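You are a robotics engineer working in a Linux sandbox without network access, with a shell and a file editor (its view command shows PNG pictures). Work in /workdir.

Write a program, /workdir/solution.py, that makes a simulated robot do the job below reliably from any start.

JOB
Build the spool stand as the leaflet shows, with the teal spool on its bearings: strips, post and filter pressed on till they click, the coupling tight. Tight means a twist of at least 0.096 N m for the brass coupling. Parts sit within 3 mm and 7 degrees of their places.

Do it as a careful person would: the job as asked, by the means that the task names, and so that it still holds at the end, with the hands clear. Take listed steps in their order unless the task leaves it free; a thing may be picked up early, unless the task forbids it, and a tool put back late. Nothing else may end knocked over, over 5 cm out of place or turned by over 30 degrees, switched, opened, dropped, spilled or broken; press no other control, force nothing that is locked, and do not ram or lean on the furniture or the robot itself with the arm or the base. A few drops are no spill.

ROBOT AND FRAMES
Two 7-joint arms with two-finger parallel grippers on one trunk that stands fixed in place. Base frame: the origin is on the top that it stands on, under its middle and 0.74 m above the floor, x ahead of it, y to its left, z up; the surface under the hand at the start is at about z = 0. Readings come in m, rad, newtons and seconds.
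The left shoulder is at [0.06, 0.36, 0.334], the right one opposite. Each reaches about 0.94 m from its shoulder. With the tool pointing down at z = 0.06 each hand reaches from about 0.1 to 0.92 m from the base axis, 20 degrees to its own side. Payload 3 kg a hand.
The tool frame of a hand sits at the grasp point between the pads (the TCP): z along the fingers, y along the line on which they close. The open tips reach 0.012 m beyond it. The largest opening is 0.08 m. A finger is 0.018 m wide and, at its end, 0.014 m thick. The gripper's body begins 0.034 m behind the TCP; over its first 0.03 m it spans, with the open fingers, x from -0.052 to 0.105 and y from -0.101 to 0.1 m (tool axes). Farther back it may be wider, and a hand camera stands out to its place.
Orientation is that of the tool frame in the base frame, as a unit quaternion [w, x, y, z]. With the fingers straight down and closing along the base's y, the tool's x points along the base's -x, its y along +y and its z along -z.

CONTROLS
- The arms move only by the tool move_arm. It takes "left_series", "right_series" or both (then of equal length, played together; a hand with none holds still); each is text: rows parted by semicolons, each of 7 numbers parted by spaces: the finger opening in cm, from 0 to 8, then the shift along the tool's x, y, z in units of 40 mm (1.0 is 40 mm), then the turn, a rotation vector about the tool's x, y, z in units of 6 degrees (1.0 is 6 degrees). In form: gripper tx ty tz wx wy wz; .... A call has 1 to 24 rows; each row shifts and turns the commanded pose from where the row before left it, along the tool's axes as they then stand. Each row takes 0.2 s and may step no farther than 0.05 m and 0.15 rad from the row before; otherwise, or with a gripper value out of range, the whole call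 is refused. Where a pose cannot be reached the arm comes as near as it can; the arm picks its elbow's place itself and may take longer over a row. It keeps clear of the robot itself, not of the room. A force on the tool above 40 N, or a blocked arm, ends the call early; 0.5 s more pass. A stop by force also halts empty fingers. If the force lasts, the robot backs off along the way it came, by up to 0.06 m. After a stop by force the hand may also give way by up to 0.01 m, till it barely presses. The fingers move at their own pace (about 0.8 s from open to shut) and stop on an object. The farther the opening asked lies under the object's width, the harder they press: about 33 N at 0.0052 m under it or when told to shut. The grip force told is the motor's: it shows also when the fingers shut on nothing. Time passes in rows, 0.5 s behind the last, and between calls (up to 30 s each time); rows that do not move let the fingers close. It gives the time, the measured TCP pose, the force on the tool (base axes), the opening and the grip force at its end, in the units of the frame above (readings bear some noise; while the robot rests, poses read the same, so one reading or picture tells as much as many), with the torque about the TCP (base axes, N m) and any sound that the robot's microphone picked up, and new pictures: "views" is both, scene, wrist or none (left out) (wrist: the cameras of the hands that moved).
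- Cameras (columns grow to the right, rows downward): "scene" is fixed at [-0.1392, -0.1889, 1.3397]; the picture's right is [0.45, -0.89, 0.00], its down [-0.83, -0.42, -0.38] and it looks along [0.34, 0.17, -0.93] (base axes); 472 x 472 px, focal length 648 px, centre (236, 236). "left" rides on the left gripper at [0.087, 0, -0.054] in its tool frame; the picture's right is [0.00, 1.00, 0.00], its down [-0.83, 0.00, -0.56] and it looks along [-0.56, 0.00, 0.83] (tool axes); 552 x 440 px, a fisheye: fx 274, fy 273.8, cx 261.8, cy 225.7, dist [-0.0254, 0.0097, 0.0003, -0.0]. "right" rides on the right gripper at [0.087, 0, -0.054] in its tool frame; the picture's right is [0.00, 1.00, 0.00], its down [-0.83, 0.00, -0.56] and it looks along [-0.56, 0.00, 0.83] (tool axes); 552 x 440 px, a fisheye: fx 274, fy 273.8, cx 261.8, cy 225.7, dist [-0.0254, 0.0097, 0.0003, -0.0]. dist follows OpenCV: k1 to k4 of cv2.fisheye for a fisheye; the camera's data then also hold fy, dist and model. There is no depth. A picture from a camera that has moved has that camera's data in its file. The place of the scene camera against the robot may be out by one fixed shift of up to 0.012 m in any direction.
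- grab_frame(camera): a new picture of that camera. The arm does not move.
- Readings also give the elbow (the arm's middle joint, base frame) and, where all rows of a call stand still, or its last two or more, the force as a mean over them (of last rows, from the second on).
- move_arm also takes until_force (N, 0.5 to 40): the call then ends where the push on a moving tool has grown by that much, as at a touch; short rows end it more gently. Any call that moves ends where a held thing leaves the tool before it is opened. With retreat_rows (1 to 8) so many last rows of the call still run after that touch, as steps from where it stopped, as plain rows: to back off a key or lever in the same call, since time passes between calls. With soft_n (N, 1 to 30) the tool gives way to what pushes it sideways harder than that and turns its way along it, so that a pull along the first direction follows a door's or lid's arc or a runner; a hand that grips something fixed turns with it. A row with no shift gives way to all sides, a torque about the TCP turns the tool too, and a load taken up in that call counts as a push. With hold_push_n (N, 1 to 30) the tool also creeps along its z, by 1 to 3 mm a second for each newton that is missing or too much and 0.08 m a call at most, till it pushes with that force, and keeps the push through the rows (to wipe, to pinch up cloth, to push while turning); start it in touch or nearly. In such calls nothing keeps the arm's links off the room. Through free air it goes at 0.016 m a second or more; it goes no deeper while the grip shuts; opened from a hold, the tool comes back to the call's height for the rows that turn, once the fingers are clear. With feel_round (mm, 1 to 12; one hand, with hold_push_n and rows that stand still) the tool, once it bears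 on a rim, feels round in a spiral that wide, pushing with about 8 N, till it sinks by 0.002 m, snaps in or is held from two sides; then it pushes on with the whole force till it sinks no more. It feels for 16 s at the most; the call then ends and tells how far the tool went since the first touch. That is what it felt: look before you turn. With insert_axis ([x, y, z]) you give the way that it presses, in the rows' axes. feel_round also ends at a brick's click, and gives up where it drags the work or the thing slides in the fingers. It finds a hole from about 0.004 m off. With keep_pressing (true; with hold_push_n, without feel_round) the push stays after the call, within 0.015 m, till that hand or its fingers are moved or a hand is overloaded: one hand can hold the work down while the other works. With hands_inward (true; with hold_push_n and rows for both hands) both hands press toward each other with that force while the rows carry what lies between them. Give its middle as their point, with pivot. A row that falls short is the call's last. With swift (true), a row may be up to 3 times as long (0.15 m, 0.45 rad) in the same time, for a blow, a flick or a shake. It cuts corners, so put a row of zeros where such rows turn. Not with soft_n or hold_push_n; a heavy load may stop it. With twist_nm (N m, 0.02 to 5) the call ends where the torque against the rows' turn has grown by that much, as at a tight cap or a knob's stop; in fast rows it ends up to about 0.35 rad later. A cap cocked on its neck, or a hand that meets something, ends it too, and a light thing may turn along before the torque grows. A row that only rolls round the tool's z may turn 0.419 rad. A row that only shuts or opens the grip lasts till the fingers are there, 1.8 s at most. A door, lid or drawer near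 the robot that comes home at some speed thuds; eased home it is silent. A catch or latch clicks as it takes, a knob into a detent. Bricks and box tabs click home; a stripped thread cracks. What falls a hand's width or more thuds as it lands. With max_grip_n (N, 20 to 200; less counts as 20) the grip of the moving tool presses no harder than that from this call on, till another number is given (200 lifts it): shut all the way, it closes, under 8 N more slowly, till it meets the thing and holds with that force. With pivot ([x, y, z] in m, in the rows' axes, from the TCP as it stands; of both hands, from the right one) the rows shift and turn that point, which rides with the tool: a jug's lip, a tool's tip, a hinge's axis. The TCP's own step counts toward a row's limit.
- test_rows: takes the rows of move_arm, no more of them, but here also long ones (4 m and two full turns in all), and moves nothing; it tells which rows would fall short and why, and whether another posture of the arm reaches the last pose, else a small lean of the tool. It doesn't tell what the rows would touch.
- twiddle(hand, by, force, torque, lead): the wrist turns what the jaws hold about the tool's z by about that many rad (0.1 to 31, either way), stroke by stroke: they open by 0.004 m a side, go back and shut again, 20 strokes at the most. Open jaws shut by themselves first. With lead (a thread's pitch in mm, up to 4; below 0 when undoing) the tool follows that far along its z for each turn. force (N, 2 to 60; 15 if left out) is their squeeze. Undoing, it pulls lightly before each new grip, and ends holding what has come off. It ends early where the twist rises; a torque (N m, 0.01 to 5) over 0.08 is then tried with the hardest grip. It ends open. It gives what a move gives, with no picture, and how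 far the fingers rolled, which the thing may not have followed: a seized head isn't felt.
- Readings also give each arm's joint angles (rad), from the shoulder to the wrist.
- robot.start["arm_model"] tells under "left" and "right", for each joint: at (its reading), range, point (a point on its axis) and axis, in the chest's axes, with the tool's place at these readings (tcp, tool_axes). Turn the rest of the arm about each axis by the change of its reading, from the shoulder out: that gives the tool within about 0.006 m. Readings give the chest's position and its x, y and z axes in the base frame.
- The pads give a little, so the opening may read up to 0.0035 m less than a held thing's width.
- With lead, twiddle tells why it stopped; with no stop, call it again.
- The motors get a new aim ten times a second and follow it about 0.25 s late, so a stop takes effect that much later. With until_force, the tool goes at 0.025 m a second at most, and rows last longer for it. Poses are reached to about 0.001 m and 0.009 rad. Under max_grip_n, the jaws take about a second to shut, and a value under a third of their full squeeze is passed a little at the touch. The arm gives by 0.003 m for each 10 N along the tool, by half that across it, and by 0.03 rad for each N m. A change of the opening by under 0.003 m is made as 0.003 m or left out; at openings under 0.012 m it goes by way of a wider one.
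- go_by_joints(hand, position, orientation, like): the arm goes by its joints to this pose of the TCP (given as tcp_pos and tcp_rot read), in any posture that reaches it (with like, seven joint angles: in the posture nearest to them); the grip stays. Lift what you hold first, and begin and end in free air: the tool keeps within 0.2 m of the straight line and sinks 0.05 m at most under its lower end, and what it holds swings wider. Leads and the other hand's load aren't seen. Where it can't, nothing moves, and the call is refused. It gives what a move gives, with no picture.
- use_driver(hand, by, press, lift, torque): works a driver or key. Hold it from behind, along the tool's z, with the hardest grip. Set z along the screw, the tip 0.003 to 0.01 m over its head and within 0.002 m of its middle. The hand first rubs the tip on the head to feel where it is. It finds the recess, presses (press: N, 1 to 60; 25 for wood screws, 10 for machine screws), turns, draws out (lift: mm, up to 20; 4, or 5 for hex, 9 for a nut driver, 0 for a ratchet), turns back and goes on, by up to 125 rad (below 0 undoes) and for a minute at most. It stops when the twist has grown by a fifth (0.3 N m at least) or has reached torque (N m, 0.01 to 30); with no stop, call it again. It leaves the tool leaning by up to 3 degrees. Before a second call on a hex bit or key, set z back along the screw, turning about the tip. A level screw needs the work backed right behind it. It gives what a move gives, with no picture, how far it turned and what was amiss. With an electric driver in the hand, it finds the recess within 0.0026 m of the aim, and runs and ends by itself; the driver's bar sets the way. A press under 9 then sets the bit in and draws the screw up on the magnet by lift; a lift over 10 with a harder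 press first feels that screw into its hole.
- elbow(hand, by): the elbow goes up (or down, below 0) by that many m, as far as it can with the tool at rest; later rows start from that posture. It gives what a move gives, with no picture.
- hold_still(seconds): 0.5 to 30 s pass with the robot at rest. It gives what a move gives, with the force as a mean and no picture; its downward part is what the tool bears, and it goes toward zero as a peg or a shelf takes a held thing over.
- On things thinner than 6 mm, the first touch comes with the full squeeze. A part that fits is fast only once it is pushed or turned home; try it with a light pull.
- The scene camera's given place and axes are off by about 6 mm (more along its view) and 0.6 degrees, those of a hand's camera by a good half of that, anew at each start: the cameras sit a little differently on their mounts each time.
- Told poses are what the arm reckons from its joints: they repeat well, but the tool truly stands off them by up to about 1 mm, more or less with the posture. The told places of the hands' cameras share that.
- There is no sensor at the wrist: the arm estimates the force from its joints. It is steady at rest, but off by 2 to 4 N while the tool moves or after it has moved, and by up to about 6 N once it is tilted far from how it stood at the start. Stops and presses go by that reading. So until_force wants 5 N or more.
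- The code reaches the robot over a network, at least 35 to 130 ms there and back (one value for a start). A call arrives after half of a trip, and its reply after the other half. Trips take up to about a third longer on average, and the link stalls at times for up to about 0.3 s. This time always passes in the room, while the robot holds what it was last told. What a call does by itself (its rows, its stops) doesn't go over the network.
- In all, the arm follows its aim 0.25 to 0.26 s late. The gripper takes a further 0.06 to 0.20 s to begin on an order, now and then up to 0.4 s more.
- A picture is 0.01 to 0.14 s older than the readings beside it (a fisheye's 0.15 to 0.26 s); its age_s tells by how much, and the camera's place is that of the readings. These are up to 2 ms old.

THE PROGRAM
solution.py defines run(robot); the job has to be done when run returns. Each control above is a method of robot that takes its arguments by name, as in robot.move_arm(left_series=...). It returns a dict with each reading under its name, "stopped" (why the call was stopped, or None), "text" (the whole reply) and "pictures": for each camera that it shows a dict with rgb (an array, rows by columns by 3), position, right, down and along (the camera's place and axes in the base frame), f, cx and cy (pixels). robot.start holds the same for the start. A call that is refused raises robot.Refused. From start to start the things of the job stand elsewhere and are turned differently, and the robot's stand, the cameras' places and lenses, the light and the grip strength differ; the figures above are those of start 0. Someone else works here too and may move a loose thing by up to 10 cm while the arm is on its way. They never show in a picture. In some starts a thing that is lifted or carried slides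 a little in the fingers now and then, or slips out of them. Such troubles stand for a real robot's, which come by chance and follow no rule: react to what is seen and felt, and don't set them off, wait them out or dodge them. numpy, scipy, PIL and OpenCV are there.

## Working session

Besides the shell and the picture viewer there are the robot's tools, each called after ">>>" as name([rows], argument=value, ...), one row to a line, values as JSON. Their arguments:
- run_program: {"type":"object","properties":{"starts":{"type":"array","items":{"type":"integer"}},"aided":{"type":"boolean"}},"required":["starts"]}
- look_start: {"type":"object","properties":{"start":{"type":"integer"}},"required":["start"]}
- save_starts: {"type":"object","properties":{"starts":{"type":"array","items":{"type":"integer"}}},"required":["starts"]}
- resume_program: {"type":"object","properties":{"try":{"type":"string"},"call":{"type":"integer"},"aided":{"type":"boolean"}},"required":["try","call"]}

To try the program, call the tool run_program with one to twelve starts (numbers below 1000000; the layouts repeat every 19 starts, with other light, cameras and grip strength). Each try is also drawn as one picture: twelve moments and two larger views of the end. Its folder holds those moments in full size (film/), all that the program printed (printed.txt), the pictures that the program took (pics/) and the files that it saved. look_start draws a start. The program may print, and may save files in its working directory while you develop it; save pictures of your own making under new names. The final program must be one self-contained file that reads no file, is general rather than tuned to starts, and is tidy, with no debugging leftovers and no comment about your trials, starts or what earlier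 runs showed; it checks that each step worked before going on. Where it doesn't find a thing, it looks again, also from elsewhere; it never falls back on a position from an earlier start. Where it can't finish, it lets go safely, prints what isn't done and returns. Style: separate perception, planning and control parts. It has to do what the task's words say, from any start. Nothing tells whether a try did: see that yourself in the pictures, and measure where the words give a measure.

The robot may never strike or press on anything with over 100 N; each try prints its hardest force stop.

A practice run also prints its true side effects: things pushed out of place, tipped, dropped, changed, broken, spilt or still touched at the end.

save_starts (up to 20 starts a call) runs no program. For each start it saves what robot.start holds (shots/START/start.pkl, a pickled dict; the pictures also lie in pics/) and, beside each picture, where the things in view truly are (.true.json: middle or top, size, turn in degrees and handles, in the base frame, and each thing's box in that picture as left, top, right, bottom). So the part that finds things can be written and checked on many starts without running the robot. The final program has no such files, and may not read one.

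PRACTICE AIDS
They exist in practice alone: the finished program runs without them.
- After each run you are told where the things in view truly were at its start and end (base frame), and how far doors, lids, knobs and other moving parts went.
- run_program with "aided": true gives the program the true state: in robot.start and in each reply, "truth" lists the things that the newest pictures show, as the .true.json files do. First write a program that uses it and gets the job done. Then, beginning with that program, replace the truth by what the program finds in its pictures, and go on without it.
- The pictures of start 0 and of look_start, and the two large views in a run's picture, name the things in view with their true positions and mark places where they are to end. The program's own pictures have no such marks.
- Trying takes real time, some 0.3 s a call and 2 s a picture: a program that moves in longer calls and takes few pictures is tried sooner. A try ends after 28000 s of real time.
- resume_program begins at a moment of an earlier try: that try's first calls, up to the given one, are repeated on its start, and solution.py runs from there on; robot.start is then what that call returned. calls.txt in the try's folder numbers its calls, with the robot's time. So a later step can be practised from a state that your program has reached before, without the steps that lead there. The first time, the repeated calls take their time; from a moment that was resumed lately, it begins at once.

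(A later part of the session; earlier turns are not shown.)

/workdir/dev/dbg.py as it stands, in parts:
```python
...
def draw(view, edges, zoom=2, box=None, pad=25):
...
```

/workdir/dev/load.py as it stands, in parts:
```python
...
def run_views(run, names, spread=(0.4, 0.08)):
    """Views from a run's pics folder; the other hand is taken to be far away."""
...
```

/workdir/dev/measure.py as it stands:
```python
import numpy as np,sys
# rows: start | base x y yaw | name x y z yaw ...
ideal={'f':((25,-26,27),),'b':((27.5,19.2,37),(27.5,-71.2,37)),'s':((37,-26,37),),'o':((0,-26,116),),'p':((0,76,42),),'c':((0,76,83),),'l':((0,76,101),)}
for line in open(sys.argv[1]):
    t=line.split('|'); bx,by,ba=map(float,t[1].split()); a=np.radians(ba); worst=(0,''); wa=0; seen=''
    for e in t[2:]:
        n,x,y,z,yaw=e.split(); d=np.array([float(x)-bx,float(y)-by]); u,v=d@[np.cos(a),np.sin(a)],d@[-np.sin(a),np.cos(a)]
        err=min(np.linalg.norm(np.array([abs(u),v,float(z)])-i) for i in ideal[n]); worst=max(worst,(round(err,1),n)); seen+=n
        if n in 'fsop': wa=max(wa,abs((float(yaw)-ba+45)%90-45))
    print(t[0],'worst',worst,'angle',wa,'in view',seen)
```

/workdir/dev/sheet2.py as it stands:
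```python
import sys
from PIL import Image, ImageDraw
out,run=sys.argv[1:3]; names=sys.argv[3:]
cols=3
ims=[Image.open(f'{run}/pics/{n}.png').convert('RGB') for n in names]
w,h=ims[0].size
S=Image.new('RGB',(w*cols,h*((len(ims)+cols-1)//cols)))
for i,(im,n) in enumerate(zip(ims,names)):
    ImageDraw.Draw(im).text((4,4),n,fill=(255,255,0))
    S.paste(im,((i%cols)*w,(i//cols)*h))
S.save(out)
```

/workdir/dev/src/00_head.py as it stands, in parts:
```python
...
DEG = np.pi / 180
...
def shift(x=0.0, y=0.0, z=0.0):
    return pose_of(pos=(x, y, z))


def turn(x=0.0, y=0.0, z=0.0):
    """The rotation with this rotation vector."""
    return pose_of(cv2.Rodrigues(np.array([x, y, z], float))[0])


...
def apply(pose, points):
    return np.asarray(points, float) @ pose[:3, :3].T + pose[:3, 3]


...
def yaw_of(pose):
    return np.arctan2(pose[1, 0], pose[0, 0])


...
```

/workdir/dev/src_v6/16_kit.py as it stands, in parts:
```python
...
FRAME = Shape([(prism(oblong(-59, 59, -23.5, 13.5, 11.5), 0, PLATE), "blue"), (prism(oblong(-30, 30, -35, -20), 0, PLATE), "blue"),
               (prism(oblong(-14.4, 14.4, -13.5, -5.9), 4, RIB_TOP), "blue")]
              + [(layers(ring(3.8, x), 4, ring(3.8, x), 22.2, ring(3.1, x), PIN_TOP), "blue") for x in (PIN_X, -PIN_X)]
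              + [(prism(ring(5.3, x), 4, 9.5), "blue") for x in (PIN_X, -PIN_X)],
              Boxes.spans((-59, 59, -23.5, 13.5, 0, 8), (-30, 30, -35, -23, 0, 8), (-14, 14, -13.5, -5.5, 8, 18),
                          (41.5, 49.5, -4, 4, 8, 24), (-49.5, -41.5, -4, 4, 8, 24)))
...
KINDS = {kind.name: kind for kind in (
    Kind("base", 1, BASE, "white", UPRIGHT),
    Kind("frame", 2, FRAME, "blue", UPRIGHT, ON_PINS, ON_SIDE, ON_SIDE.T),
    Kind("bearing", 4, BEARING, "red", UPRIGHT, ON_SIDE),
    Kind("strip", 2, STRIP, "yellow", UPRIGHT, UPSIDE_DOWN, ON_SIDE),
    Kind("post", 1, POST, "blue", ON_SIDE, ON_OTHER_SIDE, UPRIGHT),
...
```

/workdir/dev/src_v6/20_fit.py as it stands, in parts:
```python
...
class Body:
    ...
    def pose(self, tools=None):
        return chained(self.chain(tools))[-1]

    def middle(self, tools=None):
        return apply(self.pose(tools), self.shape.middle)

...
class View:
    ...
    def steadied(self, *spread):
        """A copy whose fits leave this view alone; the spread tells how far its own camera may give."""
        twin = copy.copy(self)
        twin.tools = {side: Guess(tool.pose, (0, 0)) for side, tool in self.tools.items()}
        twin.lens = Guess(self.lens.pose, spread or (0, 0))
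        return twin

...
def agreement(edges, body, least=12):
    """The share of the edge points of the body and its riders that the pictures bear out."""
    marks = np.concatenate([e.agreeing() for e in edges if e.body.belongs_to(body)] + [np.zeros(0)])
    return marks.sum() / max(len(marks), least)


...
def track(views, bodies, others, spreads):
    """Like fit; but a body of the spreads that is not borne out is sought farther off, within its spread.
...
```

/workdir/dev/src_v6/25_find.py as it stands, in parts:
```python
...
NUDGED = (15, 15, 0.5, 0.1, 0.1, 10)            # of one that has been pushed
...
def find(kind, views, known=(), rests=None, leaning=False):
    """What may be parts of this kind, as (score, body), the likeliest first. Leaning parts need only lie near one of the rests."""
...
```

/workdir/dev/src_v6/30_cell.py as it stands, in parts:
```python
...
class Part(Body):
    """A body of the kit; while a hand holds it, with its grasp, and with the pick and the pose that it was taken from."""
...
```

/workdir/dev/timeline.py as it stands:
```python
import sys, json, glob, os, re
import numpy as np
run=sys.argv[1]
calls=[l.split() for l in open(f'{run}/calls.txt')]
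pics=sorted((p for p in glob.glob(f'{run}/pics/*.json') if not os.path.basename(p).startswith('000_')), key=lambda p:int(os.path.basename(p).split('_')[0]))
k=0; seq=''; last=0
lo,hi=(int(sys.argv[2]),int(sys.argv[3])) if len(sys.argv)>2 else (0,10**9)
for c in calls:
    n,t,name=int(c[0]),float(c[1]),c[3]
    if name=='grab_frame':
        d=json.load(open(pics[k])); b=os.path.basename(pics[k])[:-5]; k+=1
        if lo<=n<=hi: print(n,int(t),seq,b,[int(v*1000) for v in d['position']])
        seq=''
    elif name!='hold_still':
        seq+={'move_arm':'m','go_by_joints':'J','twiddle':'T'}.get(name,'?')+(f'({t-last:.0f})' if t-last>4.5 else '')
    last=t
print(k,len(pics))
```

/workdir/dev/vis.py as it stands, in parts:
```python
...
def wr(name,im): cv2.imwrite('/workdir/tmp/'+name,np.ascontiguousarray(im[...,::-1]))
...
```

```bash
cd /workdir && cat > /tmp/m.txt <<'EOF'
200|302 82 -14|f 271 63 27 -104|f 321 51 27 76|b 334 94 37 0|b 257 20 37 0|o 296 57 116 77|s 332 48 37 -104|s 260 65 37 -104|p 320 156 42 166|l 320 156 101 0
201|320 24 2|f 346 -1 27 92|f 295 -3 27 -88|b 350 -46 37 0|b 294 -48 37 0|b 347 44 37 0|o 320 -2 116 92|s 357 0 37 -88|s 284 -4 37 92|p 317 100 42 -177|c 317 100 83 0|l 317 100 101 0
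202|363 -26 -93|f 339 1 27 177|f 336 -50 27 -3|b 294 6 37 0|b 384 2 37 0|o 337 -25 116 -3|s 335 -61 37 -3|s 339 12 37 -3|p 439 -29 42 -93|c 439 -29 83 0|l 439 -29 101 0
203|302 22 -57|f 294 -13 27 33|f 266 28 27 -147|b 227 6 37 0|b 303 55 37 0|o 281 6 116 33|s 300 -23 37 -147|s 260 38 37 33|p 366 64 42 123|c 366 64 83 0|l 366 64 101 0
204|332 20 85|f 360 43 27 175|f 356 -8 27 -5|o 358 17 116 175|s 355 -19 37 175|p 257 26 42 85|c 257 26 83 0|l 257 26 101 0
205|248 3 97|f 271 31 27 -173|f 277 -19 27 7|b 232 -28 37 0|b 316 39 37 0|b 226 29 37 0|o 274 4 116 -174|s 270 42 37 7|s 278 -31 37 -173|p 173 -6 42 -84|l 173 -6 101 0
206|349 -25 85|f 373 -52 27 -5|f 377 -2 27 175|o 375 -28 116 175|s 378 9 37 -5|s 372 -64 37 -5|p 273 -18 42 85|l 273 -18 101 0
208|371 -56 -96|f 347 -28 27 174|f 342 -79 27 -6|b 297 -77 37 0|o 345 -53 116 -6|s 341 -90 37 -6|s 349 -17 37 -6|p 446 -65 42 84|c 446 -65 83 0|l 446 -65 101 0
218|305 119 -62|f 294 85 27 28|f 270 130 27 -152|b 335 103 37 0|b 255 61 37 0|b 229 111 37 0|o 282 108 116 28|s 299 75 37 -152|s 265 140 37 -152|p 373 155 42 118|c 373 155 83 0|l 373 155 101 0
209|328 45 -126|f 322 81 27 144|f 292 40 27 -36|b 254 65 37 0|b 327 11 37 0|o 307 61 116 -36|s 285 31 37 144|s 329 90 37 144|p 390 0 42 -126|c 390 0 83 0|l 390 0 101 0
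210|318 61 -151|f 284 72 27 -61|f 328 96 27 119|o 306 84 116 -61|s 274 66 37 -61|p 355 -6 42 -152|c 355 -6 83 0|l 355 -6 101 0
211|368 9 -80|f 347 -20 27 10|o 343 3 116 10|s 336 40 37 10|s 349 -32 37 10|p 443 23 42 100|c 443 23 83 0|l 443 23 101 0
212|324 -7 85|f 352 16 27 175|f 348 -34 27 -5|o 350 -9 116 175|s 353 28 37 -5|s 347 -45 37 -5|p 248 0 42 -95|l 248 0 101 0
213|347 7 -47|f 345 -29 27 43|f 311 8 27 -137|b 276 -21 37 0|b 342 40 37 0|b 315 -62 37 0|b 381 -1 37 0|o 328 -11 116 43|s 353 -38 37 43|s 303 16 37 -137|p 403 59 42 -47|c 403 59 83 0|l 403 59 101 0
214|357 -22 90|f 383 -48 27 0|f 383 3 27 180|b 338 -51 37 0|o 383 -22 116 -180|s 383 -59 37 0|p 281 -22 42 90|c 281 -22 83 0|l 281 -22 101 0
215|359 -15 -99|f 329 -36 27 -9|f 337 14 27 171|b 284 -32 37 0|b 374 -46 37 0|b 382 10 37 0|o 333 -10 116 -9|s 328 -47 37 -9|s 339 25 37 -9|p 434 -27 42 81|c 434 -27 83 0|l 434 -27 101 0
216|280 -2 63|f 291 -36 27 -27|f 314 9 27 153|b 249 -18 37 0|o 303 -14 116 153|s 286 -46 37 -27|p 212 33 42 63|l 212 33 101 0
217|326 79 -102|f 296 59 27 -12|f 306 109 27 168|o 301 84 116 -12|s 293 48 37 -12|s 308 120 37 168|p 401 63 42 -102|c 401 63 83 0|l 401 63 101 0
EOF
python3 dev/measure.py /tmp/m.txt; python3 dev/timeline.py runs/098_start226 0 920 | cut -c1-90 | paste - - | column -t -s$'\t' | head -90
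```

```text
200 worst (np.float64(1.2), 'b') angle 1.0 in view ffbbosspl
201 worst (np.float64(1.1), 's') angle 1.0 in view ffbbbosspcl
202 worst (np.float64(1.6), 'b') angle 0 in view ffbbosspcl
203 worst (np.float64(2.0), 'o') angle 0 in view ffbbosspcl
204 worst (np.float64(0.9), 'p') angle 0 in view ffospcl
205 worst (np.float64(2.2), 'o') angle 1.0 in view ffbbbosspl
206 worst (np.float64(0.7), 'o') angle 0 in view ffosspl
208 worst (np.float64(1.2), 'p') angle 0 in view ffbosspcl
218 worst (np.float64(1.2), 'o') angle 0 in view ffbbbosspcl
209 worst (np.float64(0.7), 's') angle 0 in view ffbbosspcl
210 worst (np.float64(1.0), 's') angle 1.0 in view ffospcl
211 worst (np.float64(1.6), 'o') angle 0 in view fosspcl
212 worst (np.float64(1.2), 's') angle 0 in view ffosspl
213 worst (np.float64(1.6), 'b') angle 0 in view ffbbbbosspcl
214 worst (np.float64(1.5), 'b') angle 0 in view ffbospcl
215 worst (np.float64(1.0), 'o') angle 0 in view ffbbbosspcl
216 worst (np.float64(1.4), 'b') angle 0 in view ffbospl
217 worst (np.float64(1.1), 'f') angle 0 in view ffosspcl
bash: column: command not found
```

View /workdir/runs/098_start226/film.png

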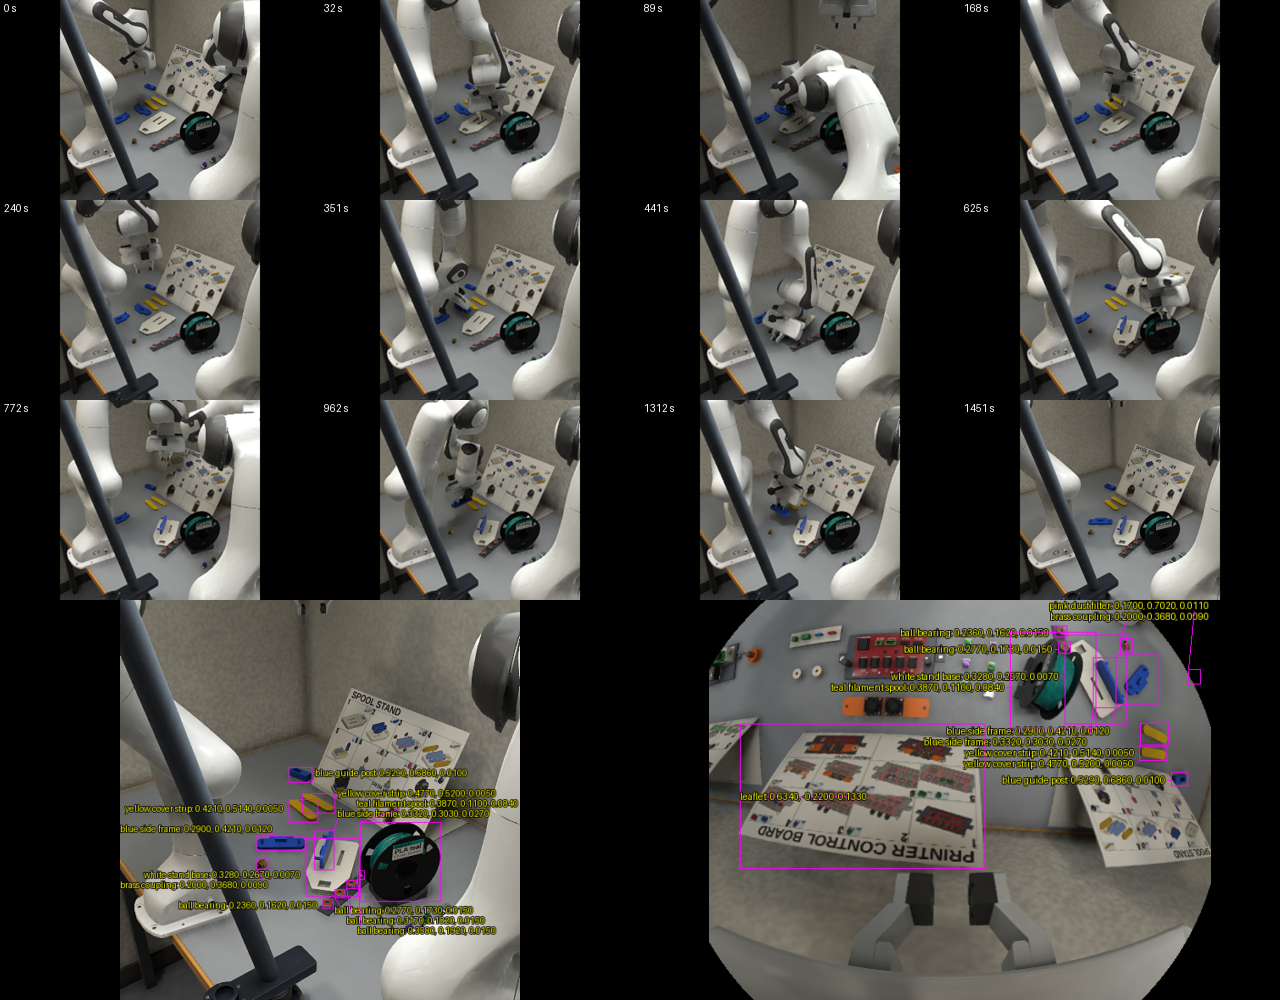

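```bash
cd /workdir && python3 dev/timeline.py runs/098_start226 0 920 | cut -c1-70 | paste - - | head -90; cat dev/src/65_crew.py | sed -n 35,140p
```

```text
2 2  002_left [268, 495, 293]	3 2  003_right [398, 39, 309]
6 4 m 006_right [353, 9, 410]	9 7 m 010_left [350, 309, 408]
12 10 m 013_left [351, 495, 409]	15 13 m 017_right [353, 195, 409]
20 29 J(12)Jm 023_left [281, 353, 146]	25 36 JJJ 029_left [400, 297, 128]
28 39 J 033_left [407, 416, 120]	36 51 JJJJJm 043_right [286, 371, 147]
41 58 JJm 049_right [316, 248, 112]	47 66 JJJm 056_right [432, 354, 121]
59 137 m(23)m(32)JJJJJJJm 072_left [443, 392, 143]	66 177 m(30)JJmm 081_left [323, 350, 144]
69 179 m 084_left [323, 350, 103]	76 187 mmmmm 092_left [323, 345, 144]
80 192 JJ 096_left [432, 318, 152]	85 200 JJm 102_left [257, 353, 168]
91 208 JJJm 108_left [372, 569, 265]	99 251 m(32)JJJmm 117_right [309, 344, 114]
102 253 m 121_right [309, 346, 73]	109 261 mmmmm 128_right [316, 326, 112]
116 271 mJJJm 136_left [322, 361, 185]	121 279 JJm 141_left [483, 352, 182]
125 285 JJ 146_left [374, 285, 168]	132 324 m(31)JJmm 154_left [508, 400, 113]
135 326 m 157_left [508, 399, 73]	142 334 mmmmm 165_left [494, 429, 111]
150 343 mmJJmm 173_left [244, 497, 92]	153 345 m 176_left [244, 497, 52]
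159 352 mmmm 183_left [244, 497, 91]	169 368 mJJmJJmm 193_left [170, 588, 176]
170 368  194_right [377, 421, 170]	173 370 m 198_left [170, 588, 176]
174 370  199_right [361, 438, 160]	181 378 mmmmm 206_left [171, 637, 198]
182 378  207_right [345, 459, 149]	193 395 JJJJJmJJm 219_left [479, 602, 143]
194 395  220_right [418, 401, 198]	197 397 m 223_left [479, 602, 143]
198 397  224_right [419, 401, 152]	209 409 mmmmmmmmm 235_left [479, 602, 143]
210 409  236_right [418, 401, 182]	240 462 m(9)mmJJJJJmmmmmmmmmmmmmmmmmmJm 268_left [162, 192, 178]
247 473 JJJJJ 276_left [233, 81, 136]	252 480 JJm 281_left [314, 232, 174]
257 505 m(20)Jm 287_left [364, 378, 227]	264 515 mJJJm 294_left [244, 615, 238]
271 524 JJJJm 301_left [324, 169, 238]	276 529 JJm 307_left [387, 533, 238]
280 564 J(32)m 312_left [482, 233, 187]	285 571 JJJ 317_left [259, 270, 126]
295 586 JJJJJJJm 327_left [276, 48, 228]	301 595 JJJm 334_left [423, 303, 186]
306 606 m(6)Jm 339_left [235, 242, 214]	313 615 JJJJm 346_left [462, 240, 196]
319 621 JJJm 352_left [341, 58, 186]	327 633 JJJJJm 361_left [155, 129, 125]
334 652 J(10)JJJm 368_left [359, 234, 285]	338 655 Jm 372_left [212, 85, 268]
343 660 JJm 378_left [381, 376, 267]	348 668 JJm 383_left [324, 362, 184]
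353 675 JJm 388_left [453, 351, 143]	359 683 JJJm 394_left [318, 237, 143]
366 701 m(11)mJJm 402_left [289, 443, 101]	369 703 m 405_left [289, 441, 61]
375 710 mmmm 411_left [288, 442, 101]	398 743 J(6)JJJJJJmJJJJJJJJJJJJm 438_right [337, 377, 196]
407 755 JJJJJJm 447_right [295, 220, 222]	415 767 JJJJJm 455_right [424, 377, 267]
423 778 JJJJJm 464_right [408, 200, 154]	432 793 mJJJJJm 473_right [386, 368, 144]
441 808 mJJJJJm 482_right [270, 218, 168]	454 837 m(12)JJJJJmmmmm 496_left [300, 422, 100]
462 849 mJJJmm 504_left [191, 498, 176]	465 852 m 507_left [191, 497, 137]
475 864 mmmmmJJm 517_left [208, 494, 178]	479 869 JJ 522_left [313, 575, 136]
485 877 JJJm 528_left [114, 690, 258]	491 898 J(15)JJm 534_left [279, 308, 174]
496 905 JJm 539_left [475, 267, 182]	506 918 JJJJJJJm 550_left [269, 166, 143]
518 938 mmJJJJJJJm 562_left [222, 432, 162]	521 940 m 565_left [221, 446, 130]
527 947 mmmm 571_left [222, 446, 169]	542 969 JJJJJJJmmmmmm 587_left [311, 518, 164]
550 981 mJJJmm 595_left [306, 559, 83]	556 987 mmJm 601_left [442, 497, 201]
560 991 Jm 605_left [286, 630, 227]	565 999 JJm 610_left [259, 402, 176]
571 1006 mJJm 616_left [311, 262, 185]	576 1014 JJm 622_left [443, 267, 143]
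581 1019 JJm 627_left [365, 483, 266]	586 1025 mJm 632_left [306, 558, 100]
593 1035 mmJJm 639_left [286, 399, 181]	598 1043 JJJ 644_left [376, 502, 175]
602 1047 Jm 648_left [406, 378, 149]	609 1057 mJJJm 655_left [310, 269, 184]
615 1066 JJJm 662_left [436, 308, 143]	621 1074 JJJm 668_left [340, 192, 168]
629 1086 mmJJJm 676_left [324, 402, 175]	632 1088 m 679_left [323, 402, 135]
638 1095 mmmm 685_left [323, 402, 174]	647 1106 Jmmmmmm 694_left [281, 450, 176]
654 1116 mJJJm 701_left [403, 354, 100]	661 1127 mmJJm 709_left [258, 419, 182]
666 1135 JJm 714_left [408, 494, 150]	670 1141 JJ 718_left [409, 344, 150]
676 1148 JJJm 724_left [315, 328, 174]	681 1156 JJm 729_left [435, 307, 143]
686 1161 JJm 734_left [416, 192, 143]	693 1169 mmJJm 741_left [402, 353, 100]
699 1175 mmJm 747_left [444, 464, 201]	704 1180 JJm 752_left [282, 635, 272]
709 1188 JJm 758_left [248, 392, 175]	714 1194 JJm 763_left [314, 257, 184]
719 1202 JJm 768_left [442, 267, 143]	724 1207 JJm 773_left [365, 483, 265]
731 1218 mJJmm 780_left [279, 450, 176]	734 1220 m 783_left [280, 450, 135]
740 1226 mmmm 789_left [281, 450, 175]	749 1237 Jmmmmmm 798_left [245, 414, 176]
756 1247 mJJmm 806_left [399, 434, 101]	762 1255 mmJJ 812_left [374, 354, 160]
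767 1260 JJm 817_left [404, 610, 273]	772 1269 JJm 822_left [222, 394, 176]
778 1277 mJJm 828_left [314, 257, 184]	783 1283 JJm 833_left [267, 317, 168]
788 1290 JJm 838_left [435, 307, 143]	796 1302 mmJJmm 846_left [245, 413, 176]
799 1305 m 849_left [244, 414, 136]	805 1312 mmmm 856_left [245, 414, 176]
813 1321 Jmmmmm 864_left [259, 381, 176]	819 1330 mJJm 870_left [353, 505, 101]
825 1335 mmJm 876_left [440, 477, 242]	829 1340 Jm 880_left [251, 637, 273]
834 1346 JJm 885_left [327, 354, 176]	841 1355 mJJJJ 892_left [424, 302, 152]
848 1363 JJJJJ 899_left [340, 191, 168]	853 1370 JJm 904_left [268, 316, 168]
861 1381 mmJJmm 913_left [354, 507, 82]	868 1392 mmJJm 920_left [273, 422, 192]
872 1398 JJ 924_left [398, 381, 150]	878 1406 JJJm 930_left [327, 638, 272]
884 1415 JJJm 936_left [310, 268, 185]	890 1424 JJJm 942_left [443, 267, 143]
896 1432 JJJJ 948_left [339, 191, 168]	904 1445 mJJJmm 956_left [354, 508, 82]
148 148	
    def tools(self, trusted=None):
        """Where the hands are told to be; a fit leaves the trusted one there and takes all else from it."""
        return {side: Guess(arm.pose, (0, 0) if side == trusted else (1.2, 0.15) if trusted else (0.4, 0.08))
                for side, arm in self.arms.items()}

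    def look(self, *sides, trusted=None):
        """New views from these hands, taken once the arms have come to rest."""
        self.link.call("hold_still", seconds=0.5)
        tools, openings = self.tools(trusted), {side: arm.opening for side, arm in self.arms.items()}
        return [View(self.link.call("grab_frame", camera=side)["pictures"][side], side, self.lenses[side], tools, openings)
                for side in sides]

    def clearance(self, side, opening=None):
        """The clearance of an arm as if the other were not there. A hand with a load keeps low over the open table."""
        cell, opening, part = self.cell, opening or self.arms[side].opening, self.cell.held_by(side)
        if not part:
            return Clearance(self.kinematics[side], opening, cell.obstacles())
        air = cell.open_air + np.array([[-0.02], [0.02]]) * self.troubles
        return Clearance(self.kinematics[side], opening, cell.obstacles(), part.shape.boxes.moved(part.place.pose), air)

    def route(self):
        """An empty route that starts where the arms are."""
        joints = {side: arm.joints for side, arm in self.arms.items()}
        return Route({side: self.clearance(side) for side in SIDES}, joints, self.waiting_postures, self.rng)

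    def go(self, route):
        if not route:
            raise Trouble("the arms find no free way")
        for side, postures, straight in route.moves:
            if straight:
                self.arms[side].reach(self.kinematics[side].tool(postures[-1]), step=0.03)
            else:
                self.arms[side].swing(postures)

    def travel(self, side, line):
        """Brings an arm to the start of a line."""
        self.go(self.route().to(side, line.first, then=line.postures))

    def go_and_look(self, side, target, distances, slants, penalty):
        """Takes a camera to where it has the target in sight; tells whether there is such a place."""
        postures = plan_looks(self.clearance(side), viewpoints(target, distances, slants), penalty, self.arms[side].joints)
        route = first_of(self.route().to(side, posture) for posture in itertools.islice(postures, 0, 15, 3))
        if route:
            self.go(route)
        return bool(route)

    def sight(self, sides, parts, trusted):
        """Takes pictures and corrects the places of the parts by them; those that lie or are held have to be there."""
        views = self.look(*sides, trusted=trusted)
        loose = {part: SLIPPED if part.carrier else np.maximum(NUDGED, part.spread) for part in parts if not isinstance(part.carrier, Part)}
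        edges = track(views, parts, self.cell.parts, loose)
        for part in loose:
            part.doubt(*HELD if part.carrier else part.spread)
            if agreement(edges, part) < (0.3 * in_sight(edges, part) if part.carrier else 0.4):
                raise Trouble(f"the {part.name} is not where it should be")
        return views
```

```bash
cd /workdir && python3 dev/sheet2.py /tmp/a.png runs/098_start226 236_right 268_left 287_left 411_left 571_left 587_left 595_left 694_left 701_left 798_left 806_left 913_left; grep -n "def bring" -A32 dev/src/75_fitting.py; grep -n "def fit_frame" -A40 dev/src/75_fitting.py; sed -n 209,241p runs/098_start226/calls.txt | tr '\n' ';'
```

```text
39:    def bring(self):
40-        """Takes the hand to the start of its way to the seat, and the other hand to where it is to help or to watch."""
41-        crew, planned = self.crew, self.seat.at()
42-        if self.fitting.helping:
43-            self.helper.set_grip(self.fitting.pinch[1].opening)
44-            route = plan_standby(crew.route(), self.fitting)
45-        else:
46-            route = plan_watch(self.cell, crew.route(), self.fitting, self.seat)
47-        if route or self.fitting.helping:
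48-            crew.go(route)
49-            self.cameras = SIDES
50-        else:
51-            crew.travel(self.arm.side, self.fitting.line)
52-        self.sight(touched=True)
53-        if apart(planned, self.seat.at())[0] > 12 * MM:
54-            raise Trouble("the base has been moved")
55-
56-    def sight(self, touched=False, carried=True):
57-        """Corrects the places of the base, of what is fast on it and, if it has been carried, of the held part; gives the views."""
58-        base = self.cell.base.doubt(*LYING if touched else RESTING)
59-        held = [self.part] * (self.holds_part and carried)
60-        views = self.crew.sight(self.cameras, [base, *self.cell.landmarks(), *held], self.arm.side)
61-        self.grasp = inverse(self.part.place.pose) if held else self.grasp
62-        return views
63-
64:    def bring_helper(self):
65-        """Takes the other hand on to the start of its way to the frame that it is to pinch."""
66-        self.crew.go(first_of(plan_help(self.crew.route(), self.fitting) for _ in range(3)))
67-        self.helper.way_out = [self.helper.aim]
68-
69-    def pinch(self, frame_pose, views):
70-        """The other hand takes the frame at that pose gently; the views tell how the hands stand to each other."""
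71-        _, pinch = self.fitting.pinch
72-        goal = self.helper.pose @ inverse(views[0].tools[self.helper.side].pose) @ frame_pose @ pinch.pose
73-        self.helper.way_out = [goal @ shift(z=-PINCH_RUN)]
74-        self.helper.reach(goal @ shift(z=-0.03))
75-        self.helper.reach(goal, step=0.004, until_force=8)
76-        self.helper.set_grip(0, 20)
77-
78-    def set_on(self, clear, short):
79-        """Lowers the part from a height at which it is clear; it has to come that near to its seat before it meets anything."""
80-        if not self.holds_part:
81-            self.grip_again()
82-        for attempt in itertools.takewhile(lambda _: self.left_to_go() > short, itertools.count()):
83-            if attempt == len(SET_AIMS):
84-                raise Trouble(f"the {self.part.name} does not go into its place")
85-            self.arm.way_out = [self.tool(*self.seat.way[0] / MM)]
86-            self.arm.reach(self.tool(z=clear + 10), step=0.012)
87-            self.sight(touched=attempt > 0)
88-            self.arm.creep(self.tool(*SET_AIMS[attempt], clear), (0, 0, -0.008))
89-            self.arm.line(self.tool(*SET_AIMS[attempt], -4), step=0.002, until_force=6)
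90-        self.settle()
91-
92-    def settle(self):
93-        """From now on the part counts as sitting on its seat, and the hand leaves it upwards."""
94-        self.cell.seat(self.part, self.seat, UPRIGHT if self.part.name == "strip" else self.fitting.spin)
95-        self.arm.way_out = [shift(z=0.055) @ self.arm.aim]
96-
209 409.2 s grab_frame;210 409.3 s grab_frame;211 418.4 s move_arm;212 419.9 s move_arm;213 421.1 s move_arm;214 422.9 s go_by_joints;215 425.4 s go_by_joints;216 427.7 s go_by_joints;217 430.4 s go_by_joints;218 433.1 s go_by_joints;219 434.5 s move_arm;220 435.6 s move_arm;221 438.2 s move_arm;222 439.6 s move_arm;223 440.9 s move_arm;224 442.3 s move_arm;225 443.7 s move_arm;226 445.0 s move_arm;227 446.4 s move_arm;228 447.8 s move_arm;229 449.1 s move_arm;230 450.5 s move_arm;231 451.9 s move_arm;232 453.3 s move_arm;233 454.6 s move_arm;234 456.0 s move_arm;235 457.2 s move_arm;236 458.3 s move_arm;237 460.4 s go_by_joints;238 461.8 s move_arm;239 462.8 s hold_still;240 462.9 s grab_frame;241 465.5 s go_by_joints;
```

View /tmp/a.png

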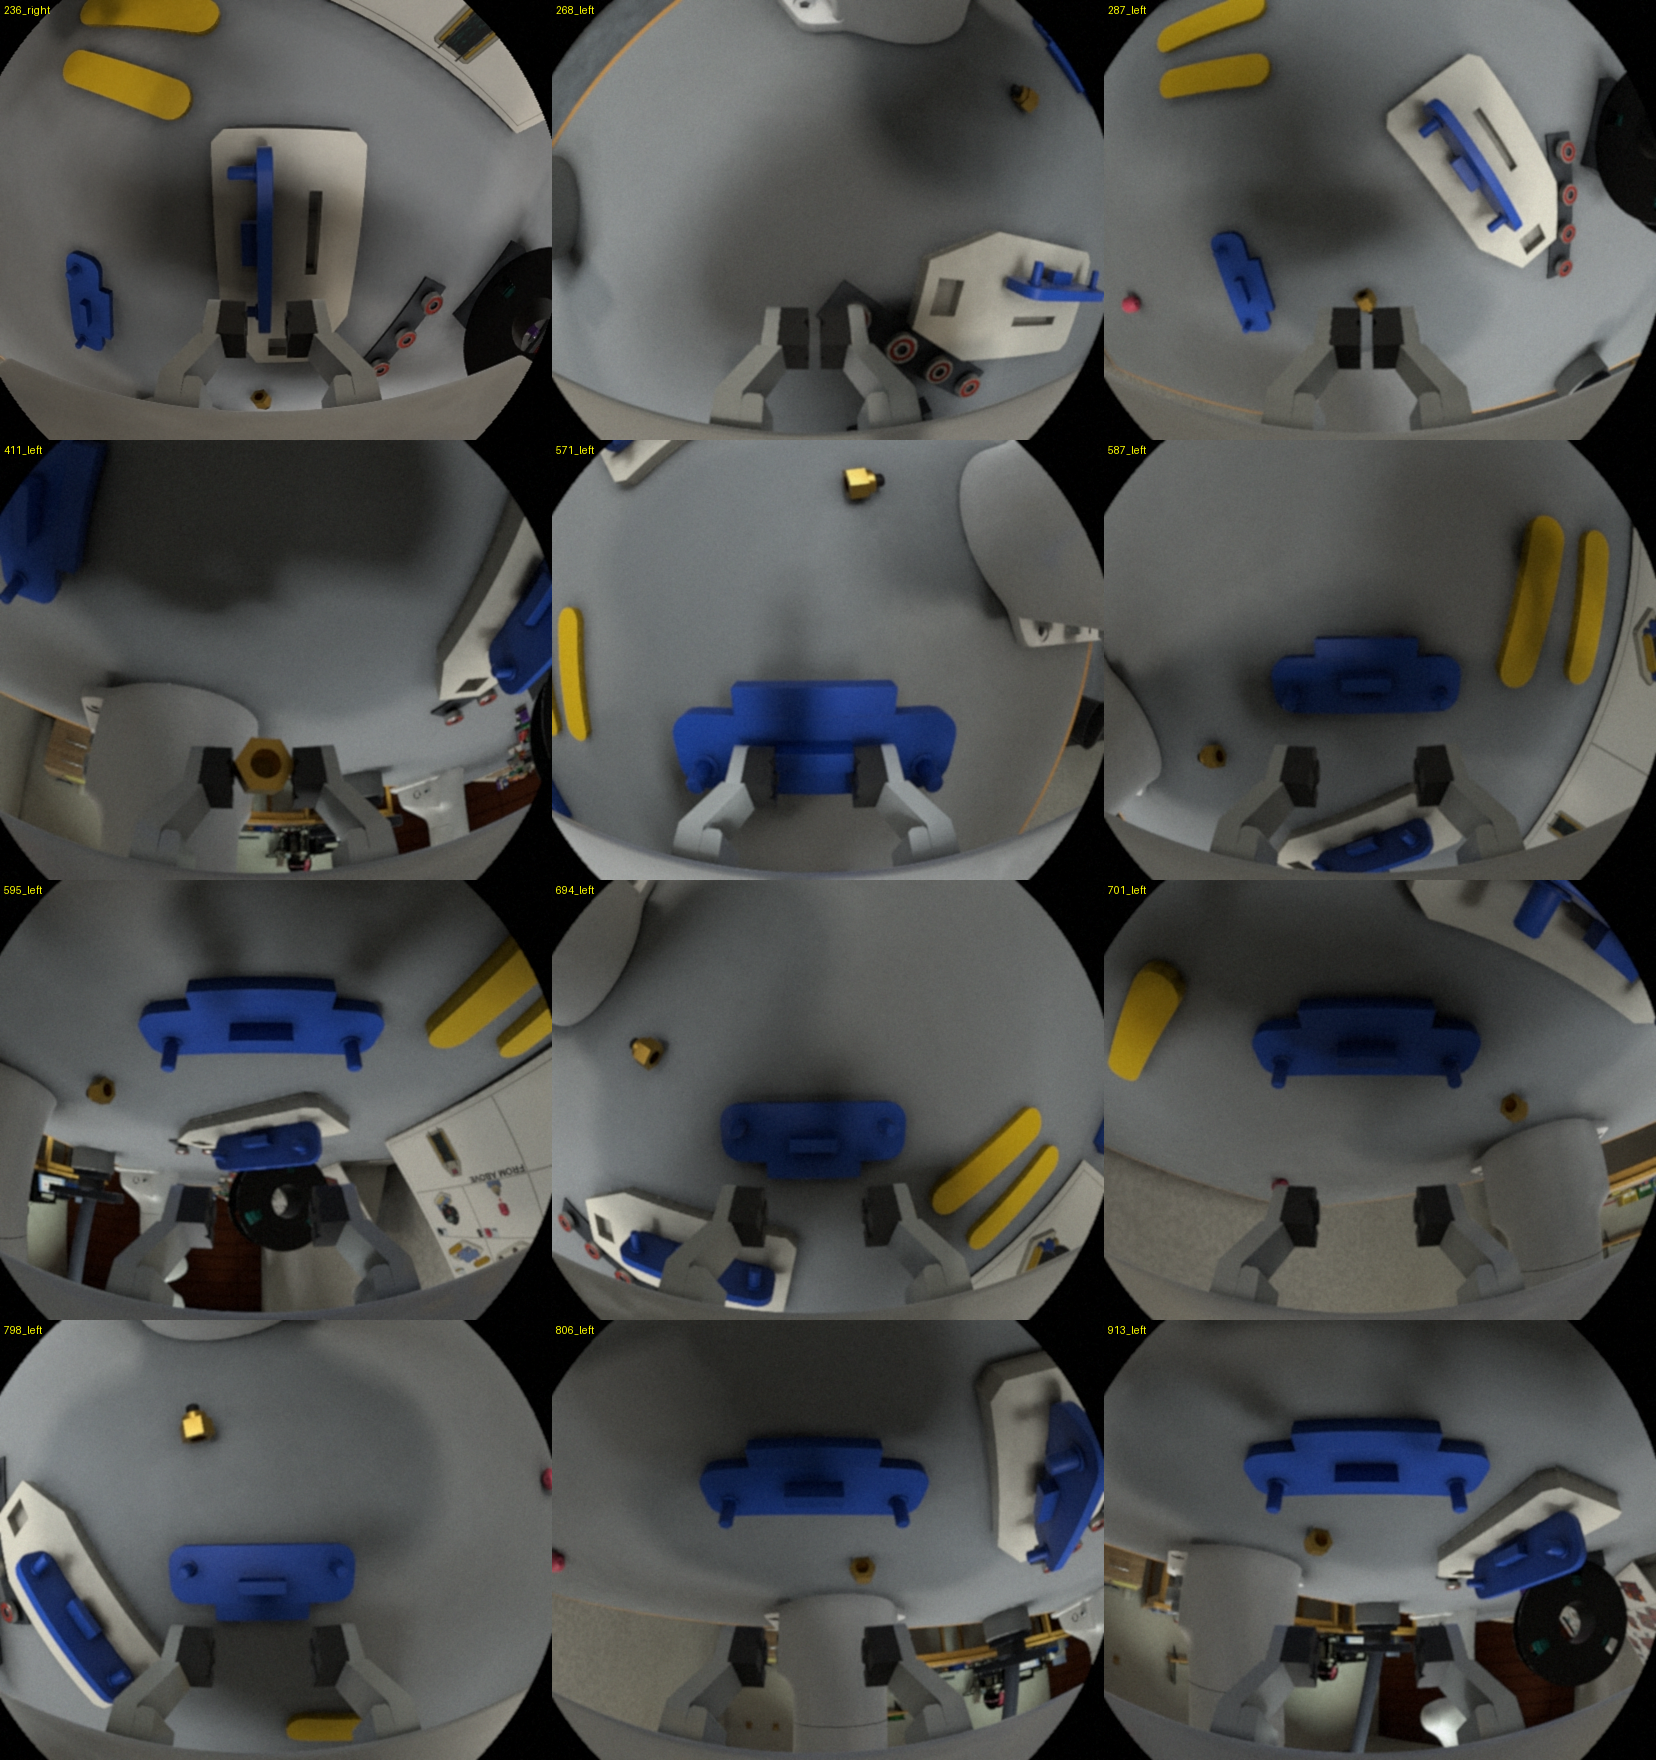

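```bash
cd /workdir && export OMP_NUM_THREADS=1 OPENBLAS_NUM_THREADS=1; sed -n 130,262p dev/src/20_fit.py; cat > dev/t_fr.py <<'EOF'
exec(open('/workdir/dev/load.py').read())
run = '098_start226'; ims = []
for n in ('595_left', '701_left', '806_left', '913_left', '956_left', '587_left'):
    V = [v.steadied(0.7, 0.1) for v in run_views(run, [n])]
    found = find(KINDS['frame'], V)
    cam = V[0].camera; 
    print(n, [(round(s, 2), np.round(b.middle(), 3), round(yaw_of(b.pose()) / DEG)) for s, b in found[:2]])
    if n in ('913_left', '956_left'):
        for yaw in (143, -37):
            rest = KINDS['frame'].rests[0]; P = turn(z=yaw * DEG) @ rest; m = apply(P, FRAME.middle); P = shift(0.29 - m[0], 0.421 - m[1]) @ P
            p = Part(KINDS['frame'], P); e = track(V, [p], [], {p: NUDGED}); print('   true', yaw, round(agreement(e, p), 2), np.round(p.middle(), 3), sum(len(x.index) for x in e))
            ims.append(draw(V[0], e, 700))
H = max(i.shape[0] for i in ims); W = max(i.shape[1] for i in ims)
ims = [np.pad(i, ((0, H - i.shape[0]), (0, W - i.shape[1]), (0, 0))) for i in ims]
wr('fr.png', np.vstack([np.hstack(ims[:2]), np.hstack(ims[2:])]))
EOF
timeout 100 python3 dev/t_fr.py; ls tmp/fr*
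```

```text
    def shows(self, points):
        """Which points lie in the picture and are not hidden by a hand."""
        pixels = self.project(points)
        inside = ((pixels > 4) & (pixels < self.size - 5)).all(1) & (np.linalg.norm(pixels - self.centre, axis=1) < 268)
        for side, tool in self.tools.items():
            boxes = finger_shadows(self.openings[side]) + (GRIPPER.grown(1.5 * MM) if side == self.side else PALM + WRIST)
            inside[inside] = ~boxes.moved(tool.pose).hide(self.camera[:3, 3], points[inside])
        return inside

    def sample(self, image, pixels):
        pixels = pixels.astype(np.float32)
        return cv2.remap(image, pixels[..., 0], pixels[..., 1], cv2.INTER_CUBIC, borderMode=cv2.BORDER_REPLICATE)


class Edges:
    """The edge points of one body that should show in one view, and where the picture has them."""

    def __init__(self, view, body, scene, reach):
        """scene: all bodies that may hide it or stand behind it; reach: how far to search, in pixels."""
        self.view, self.body = view, body
        shape, pose, eye = body.shape, body.pose(view.tools), view.camera[:3, 3]
        index, outward = shape.edges_seen_from(apply(inverse(pose), eye))
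        points, outward = apply(pose, shape.points[index]), outward @ pose[:3, :3].T
        pixel = np.linalg.norm(points - eye, axis=1, keepdims=True) / view.focal[0]
        beside = points + outward * pixel * 2.5
        keep = view.shows(points - outward * pixel * 1.5)
        keep[keep] = view.shows(beside[keep])
        for other in scene if keep.any() else ():
            kept = index[keep]
            local = inverse(other.pose(view.tools))
            own_eye = apply(local, eye)
            behind = other.shape.hits(own_eye, apply(local, beside[keep]))
            if other is body:
                alike = ~shape.is_mark[kept, None] & (np.array(shape.piece_colours) >= 0)
                spoilt = other.shape.hits(own_eye, shape.points[kept]).min(1) < 0.995
            else:
                spoilt = np.minimum(behind + 0.08, other.shape.hits(own_eye, apply(local, (2 * points - beside)[keep]))).min(1) < 1
                alike = (other.shape.piece_colours == shape.colours[kept, None]) | np.isin(shape.colours[kept, None], BRIGHTNESS_KEYS)
            keep[keep] = ~(spoilt | (alike & np.isfinite(behind)).any(1))
        self.index, points, outward = index[keep], points[keep], outward[keep]
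        if not keep.any():
            return
        pixels = view.project(points)
        along = unit(view.project(points + 1e-4 * shape.tangents[self.index] @ pose[:3, :3].T) - pixels)
        normals = along[:, ::-1] * (1, -1)
        self.normals = normals * np.sign((normals * (view.project(points + 1e-4 * outward) - pixels)).sum(1))[:, None]
        offsets, self.contrast = self.search(pixels, along, reach)
        self.found = pixels + self.normals * offsets[:, None]
        self.rarity = 1 / (0.1 + 1.8 * ((self.normals @ self.normals.T) ** 2).mean(1))     # so that long sides do not outvote the ends

    def search(self, pixels, along, reach):
        """Along each normal, the place where the colour's key falls most steeply, and by how much it falls."""
        steps = np.arange(-reach - 3, reach + 3.01, 0.5)
        profiles = np.zeros((len(pixels), len(steps)))
        colours = self.body.shape.colours[self.index]
        for colour in np.unique(colours):
            rows = colours == colour
            lines = pixels[rows, None] + self.normals[rows, None] * steps[:, None]
            image = self.view.key(COLOURS[colour])
            profiles[rows] = np.mean([self.view.sample(image, lines + s * along[rows, None]) for s in (-1, 0, 1)], 0)
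        slopes = -ndimage.gaussian_filter1d(profiles, 1.6, axis=1, order=1, mode="nearest") * 6
        peaks = (slopes >= np.roll(slopes, 1, 1)) & (slopes > np.roll(slopes, -1, 1)) & (np.abs(steps) <= reach + 0.5)
        best = np.argmax(peaks * slopes * np.exp(-0.7 * (steps / reach) ** 2), 1).clip(1, len(steps) - 2)
        rows = np.arange(len(best))
        before, at, after = (slopes[rows, best + k] for k in (-1, 0, 1))
        offsets = steps[best] + 0.25 * np.clip((after - before) / (2 * at - before - after + 1e-9), -1, 1)
        return offsets, at * peaks[rows, best]

    def points(self):
        return apply(self.body.pose(self.view.tools), self.body.shape.points[self.index])

    def errors(self):
        return ((self.found - self.view.project(self.points())) * self.normals).sum(1)

    def agreeing(self):
        return (np.abs(self.errors()) < 1.0) & (self.contrast > MIN_CONTRAST)

    def slopes(self):
        """For each guess on which the points' places in the picture hang, how they follow it along their normals."""
        points = self.points()
        moved = self.view.project(points[:, None] + 1e-5 * np.eye(3)) - self.view.project(points)[:, None]
        gradient = (moved * self.normals[:, None]).sum(2) / 1e-5
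        for chain, sign in ((self.body.chain(self.view.tools), 1), (self.view.chain, -1)):
            for guess, pose in zip(chain, chained(chain)):
                axes = pose[:3, :3] @ guess.pose[:3, :3].T
                yield guess, sign * np.hstack([gradient @ axes, np.cross(points - apply(pose, guess.pivot), gradient) @ axes])


def fit(views, bodies, others=(), reaches=(9, 5, 2.5, 2)):
    """Adjusts the bodies, the hands and the lenses till the edges match; gives the edges of the last round."""
    scene = list(bodies) + [body for body in others if body not in bodies]
    for reach in reaches:
        edges = [Edges(view, body, scene, reach) for view in views for body in bodies]
        edges = [e for e in edges if len(e.index)]
        guesses = list({id(g): g for e in edges for g in e.body.chain(e.view.tools) + e.view.chain}.values())
        columns = {id(guess): slice(6 * k, 6 * k + 6) for k, guess in enumerate(guesses)}
        for scale in np.array([0.5, 0.3, 0.2]) * reach if edges else ():
            spread = np.concatenate([guess.spread for guess in guesses])
            normal, pull = np.eye(len(spread)), -np.concatenate([guess.offset() for guess in guesses]) / spread
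            for e in edges:
                errors, jacobian = e.errors(), np.zeros((len(e.index), len(spread)))
                for guess, slopes in e.slopes():
                    jacobian[:, columns[id(guess)]] += slopes * guess.spread
                weights = np.clip(e.contrast / (3 * MIN_CONTRAST) - 0.25, 0, 1) / (1 + (errors / scale) ** 2) ** 2
                weights = weights * e.rarity / max(0.8, 0.4 * reach) ** 2
                weighted = (jacobian - weights @ jacobian / (weights.sum() + EDGE_BIAS ** -2)) * weights[:, None]
                normal += weighted.T @ jacobian
                pull += weighted.T @ errors
            change = np.linalg.solve(normal, pull) * spread
            for guess in guesses:
                guess.change(change[columns[id(guess)]])
    return edges


def agreement(edges, body, least=12):
    """The share of the edge points of the body and its riders that the pictures bear out."""
    marks = np.concatenate([e.agreeing() for e in edges if e.body.belongs_to(body)] + [np.zeros(0)])
    return marks.sum() / max(len(marks), least)


def points_seen(edges, body):
    return sum(len(e.index) for e in edges if e.body.belongs_to(body))


def in_sight(edges, body, least=16):
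    return points_seen(edges, body) >= least


def track(views, bodies, others, spreads):
    """Like fit; but a body of the spreads that is not borne out is sought farther off, within its spread.

    A long body that lies about is also sought along its length, where its sides alone would go on matching.
595_left [(np.float64(0.93), array([0.317, 0.458, 0.012]), -173)]
701_left [(np.float64(0.94), array([0.325, 0.416, 0.012]), 52)]
806_left [(np.float64(0.93), array([0.301, 0.422, 0.012]), 98)]
913_left []
   true 143 0.95 [0.293 0.427 0.012] 161
   true -37 0.27 [0.288 0.421 0.012] 154
956_left []
   true 143 0.93 [0.292 0.427 0.012] 160
   true -37 0.29 [0.287 0.42  0.012] 156
587_left [(np.float64(0.69), array([0.318, 0.455, 0.012]), -173), (np.float64(0.34), array([0.318, 0.453, 0.012]), 7)]
tmp/fr.png
```

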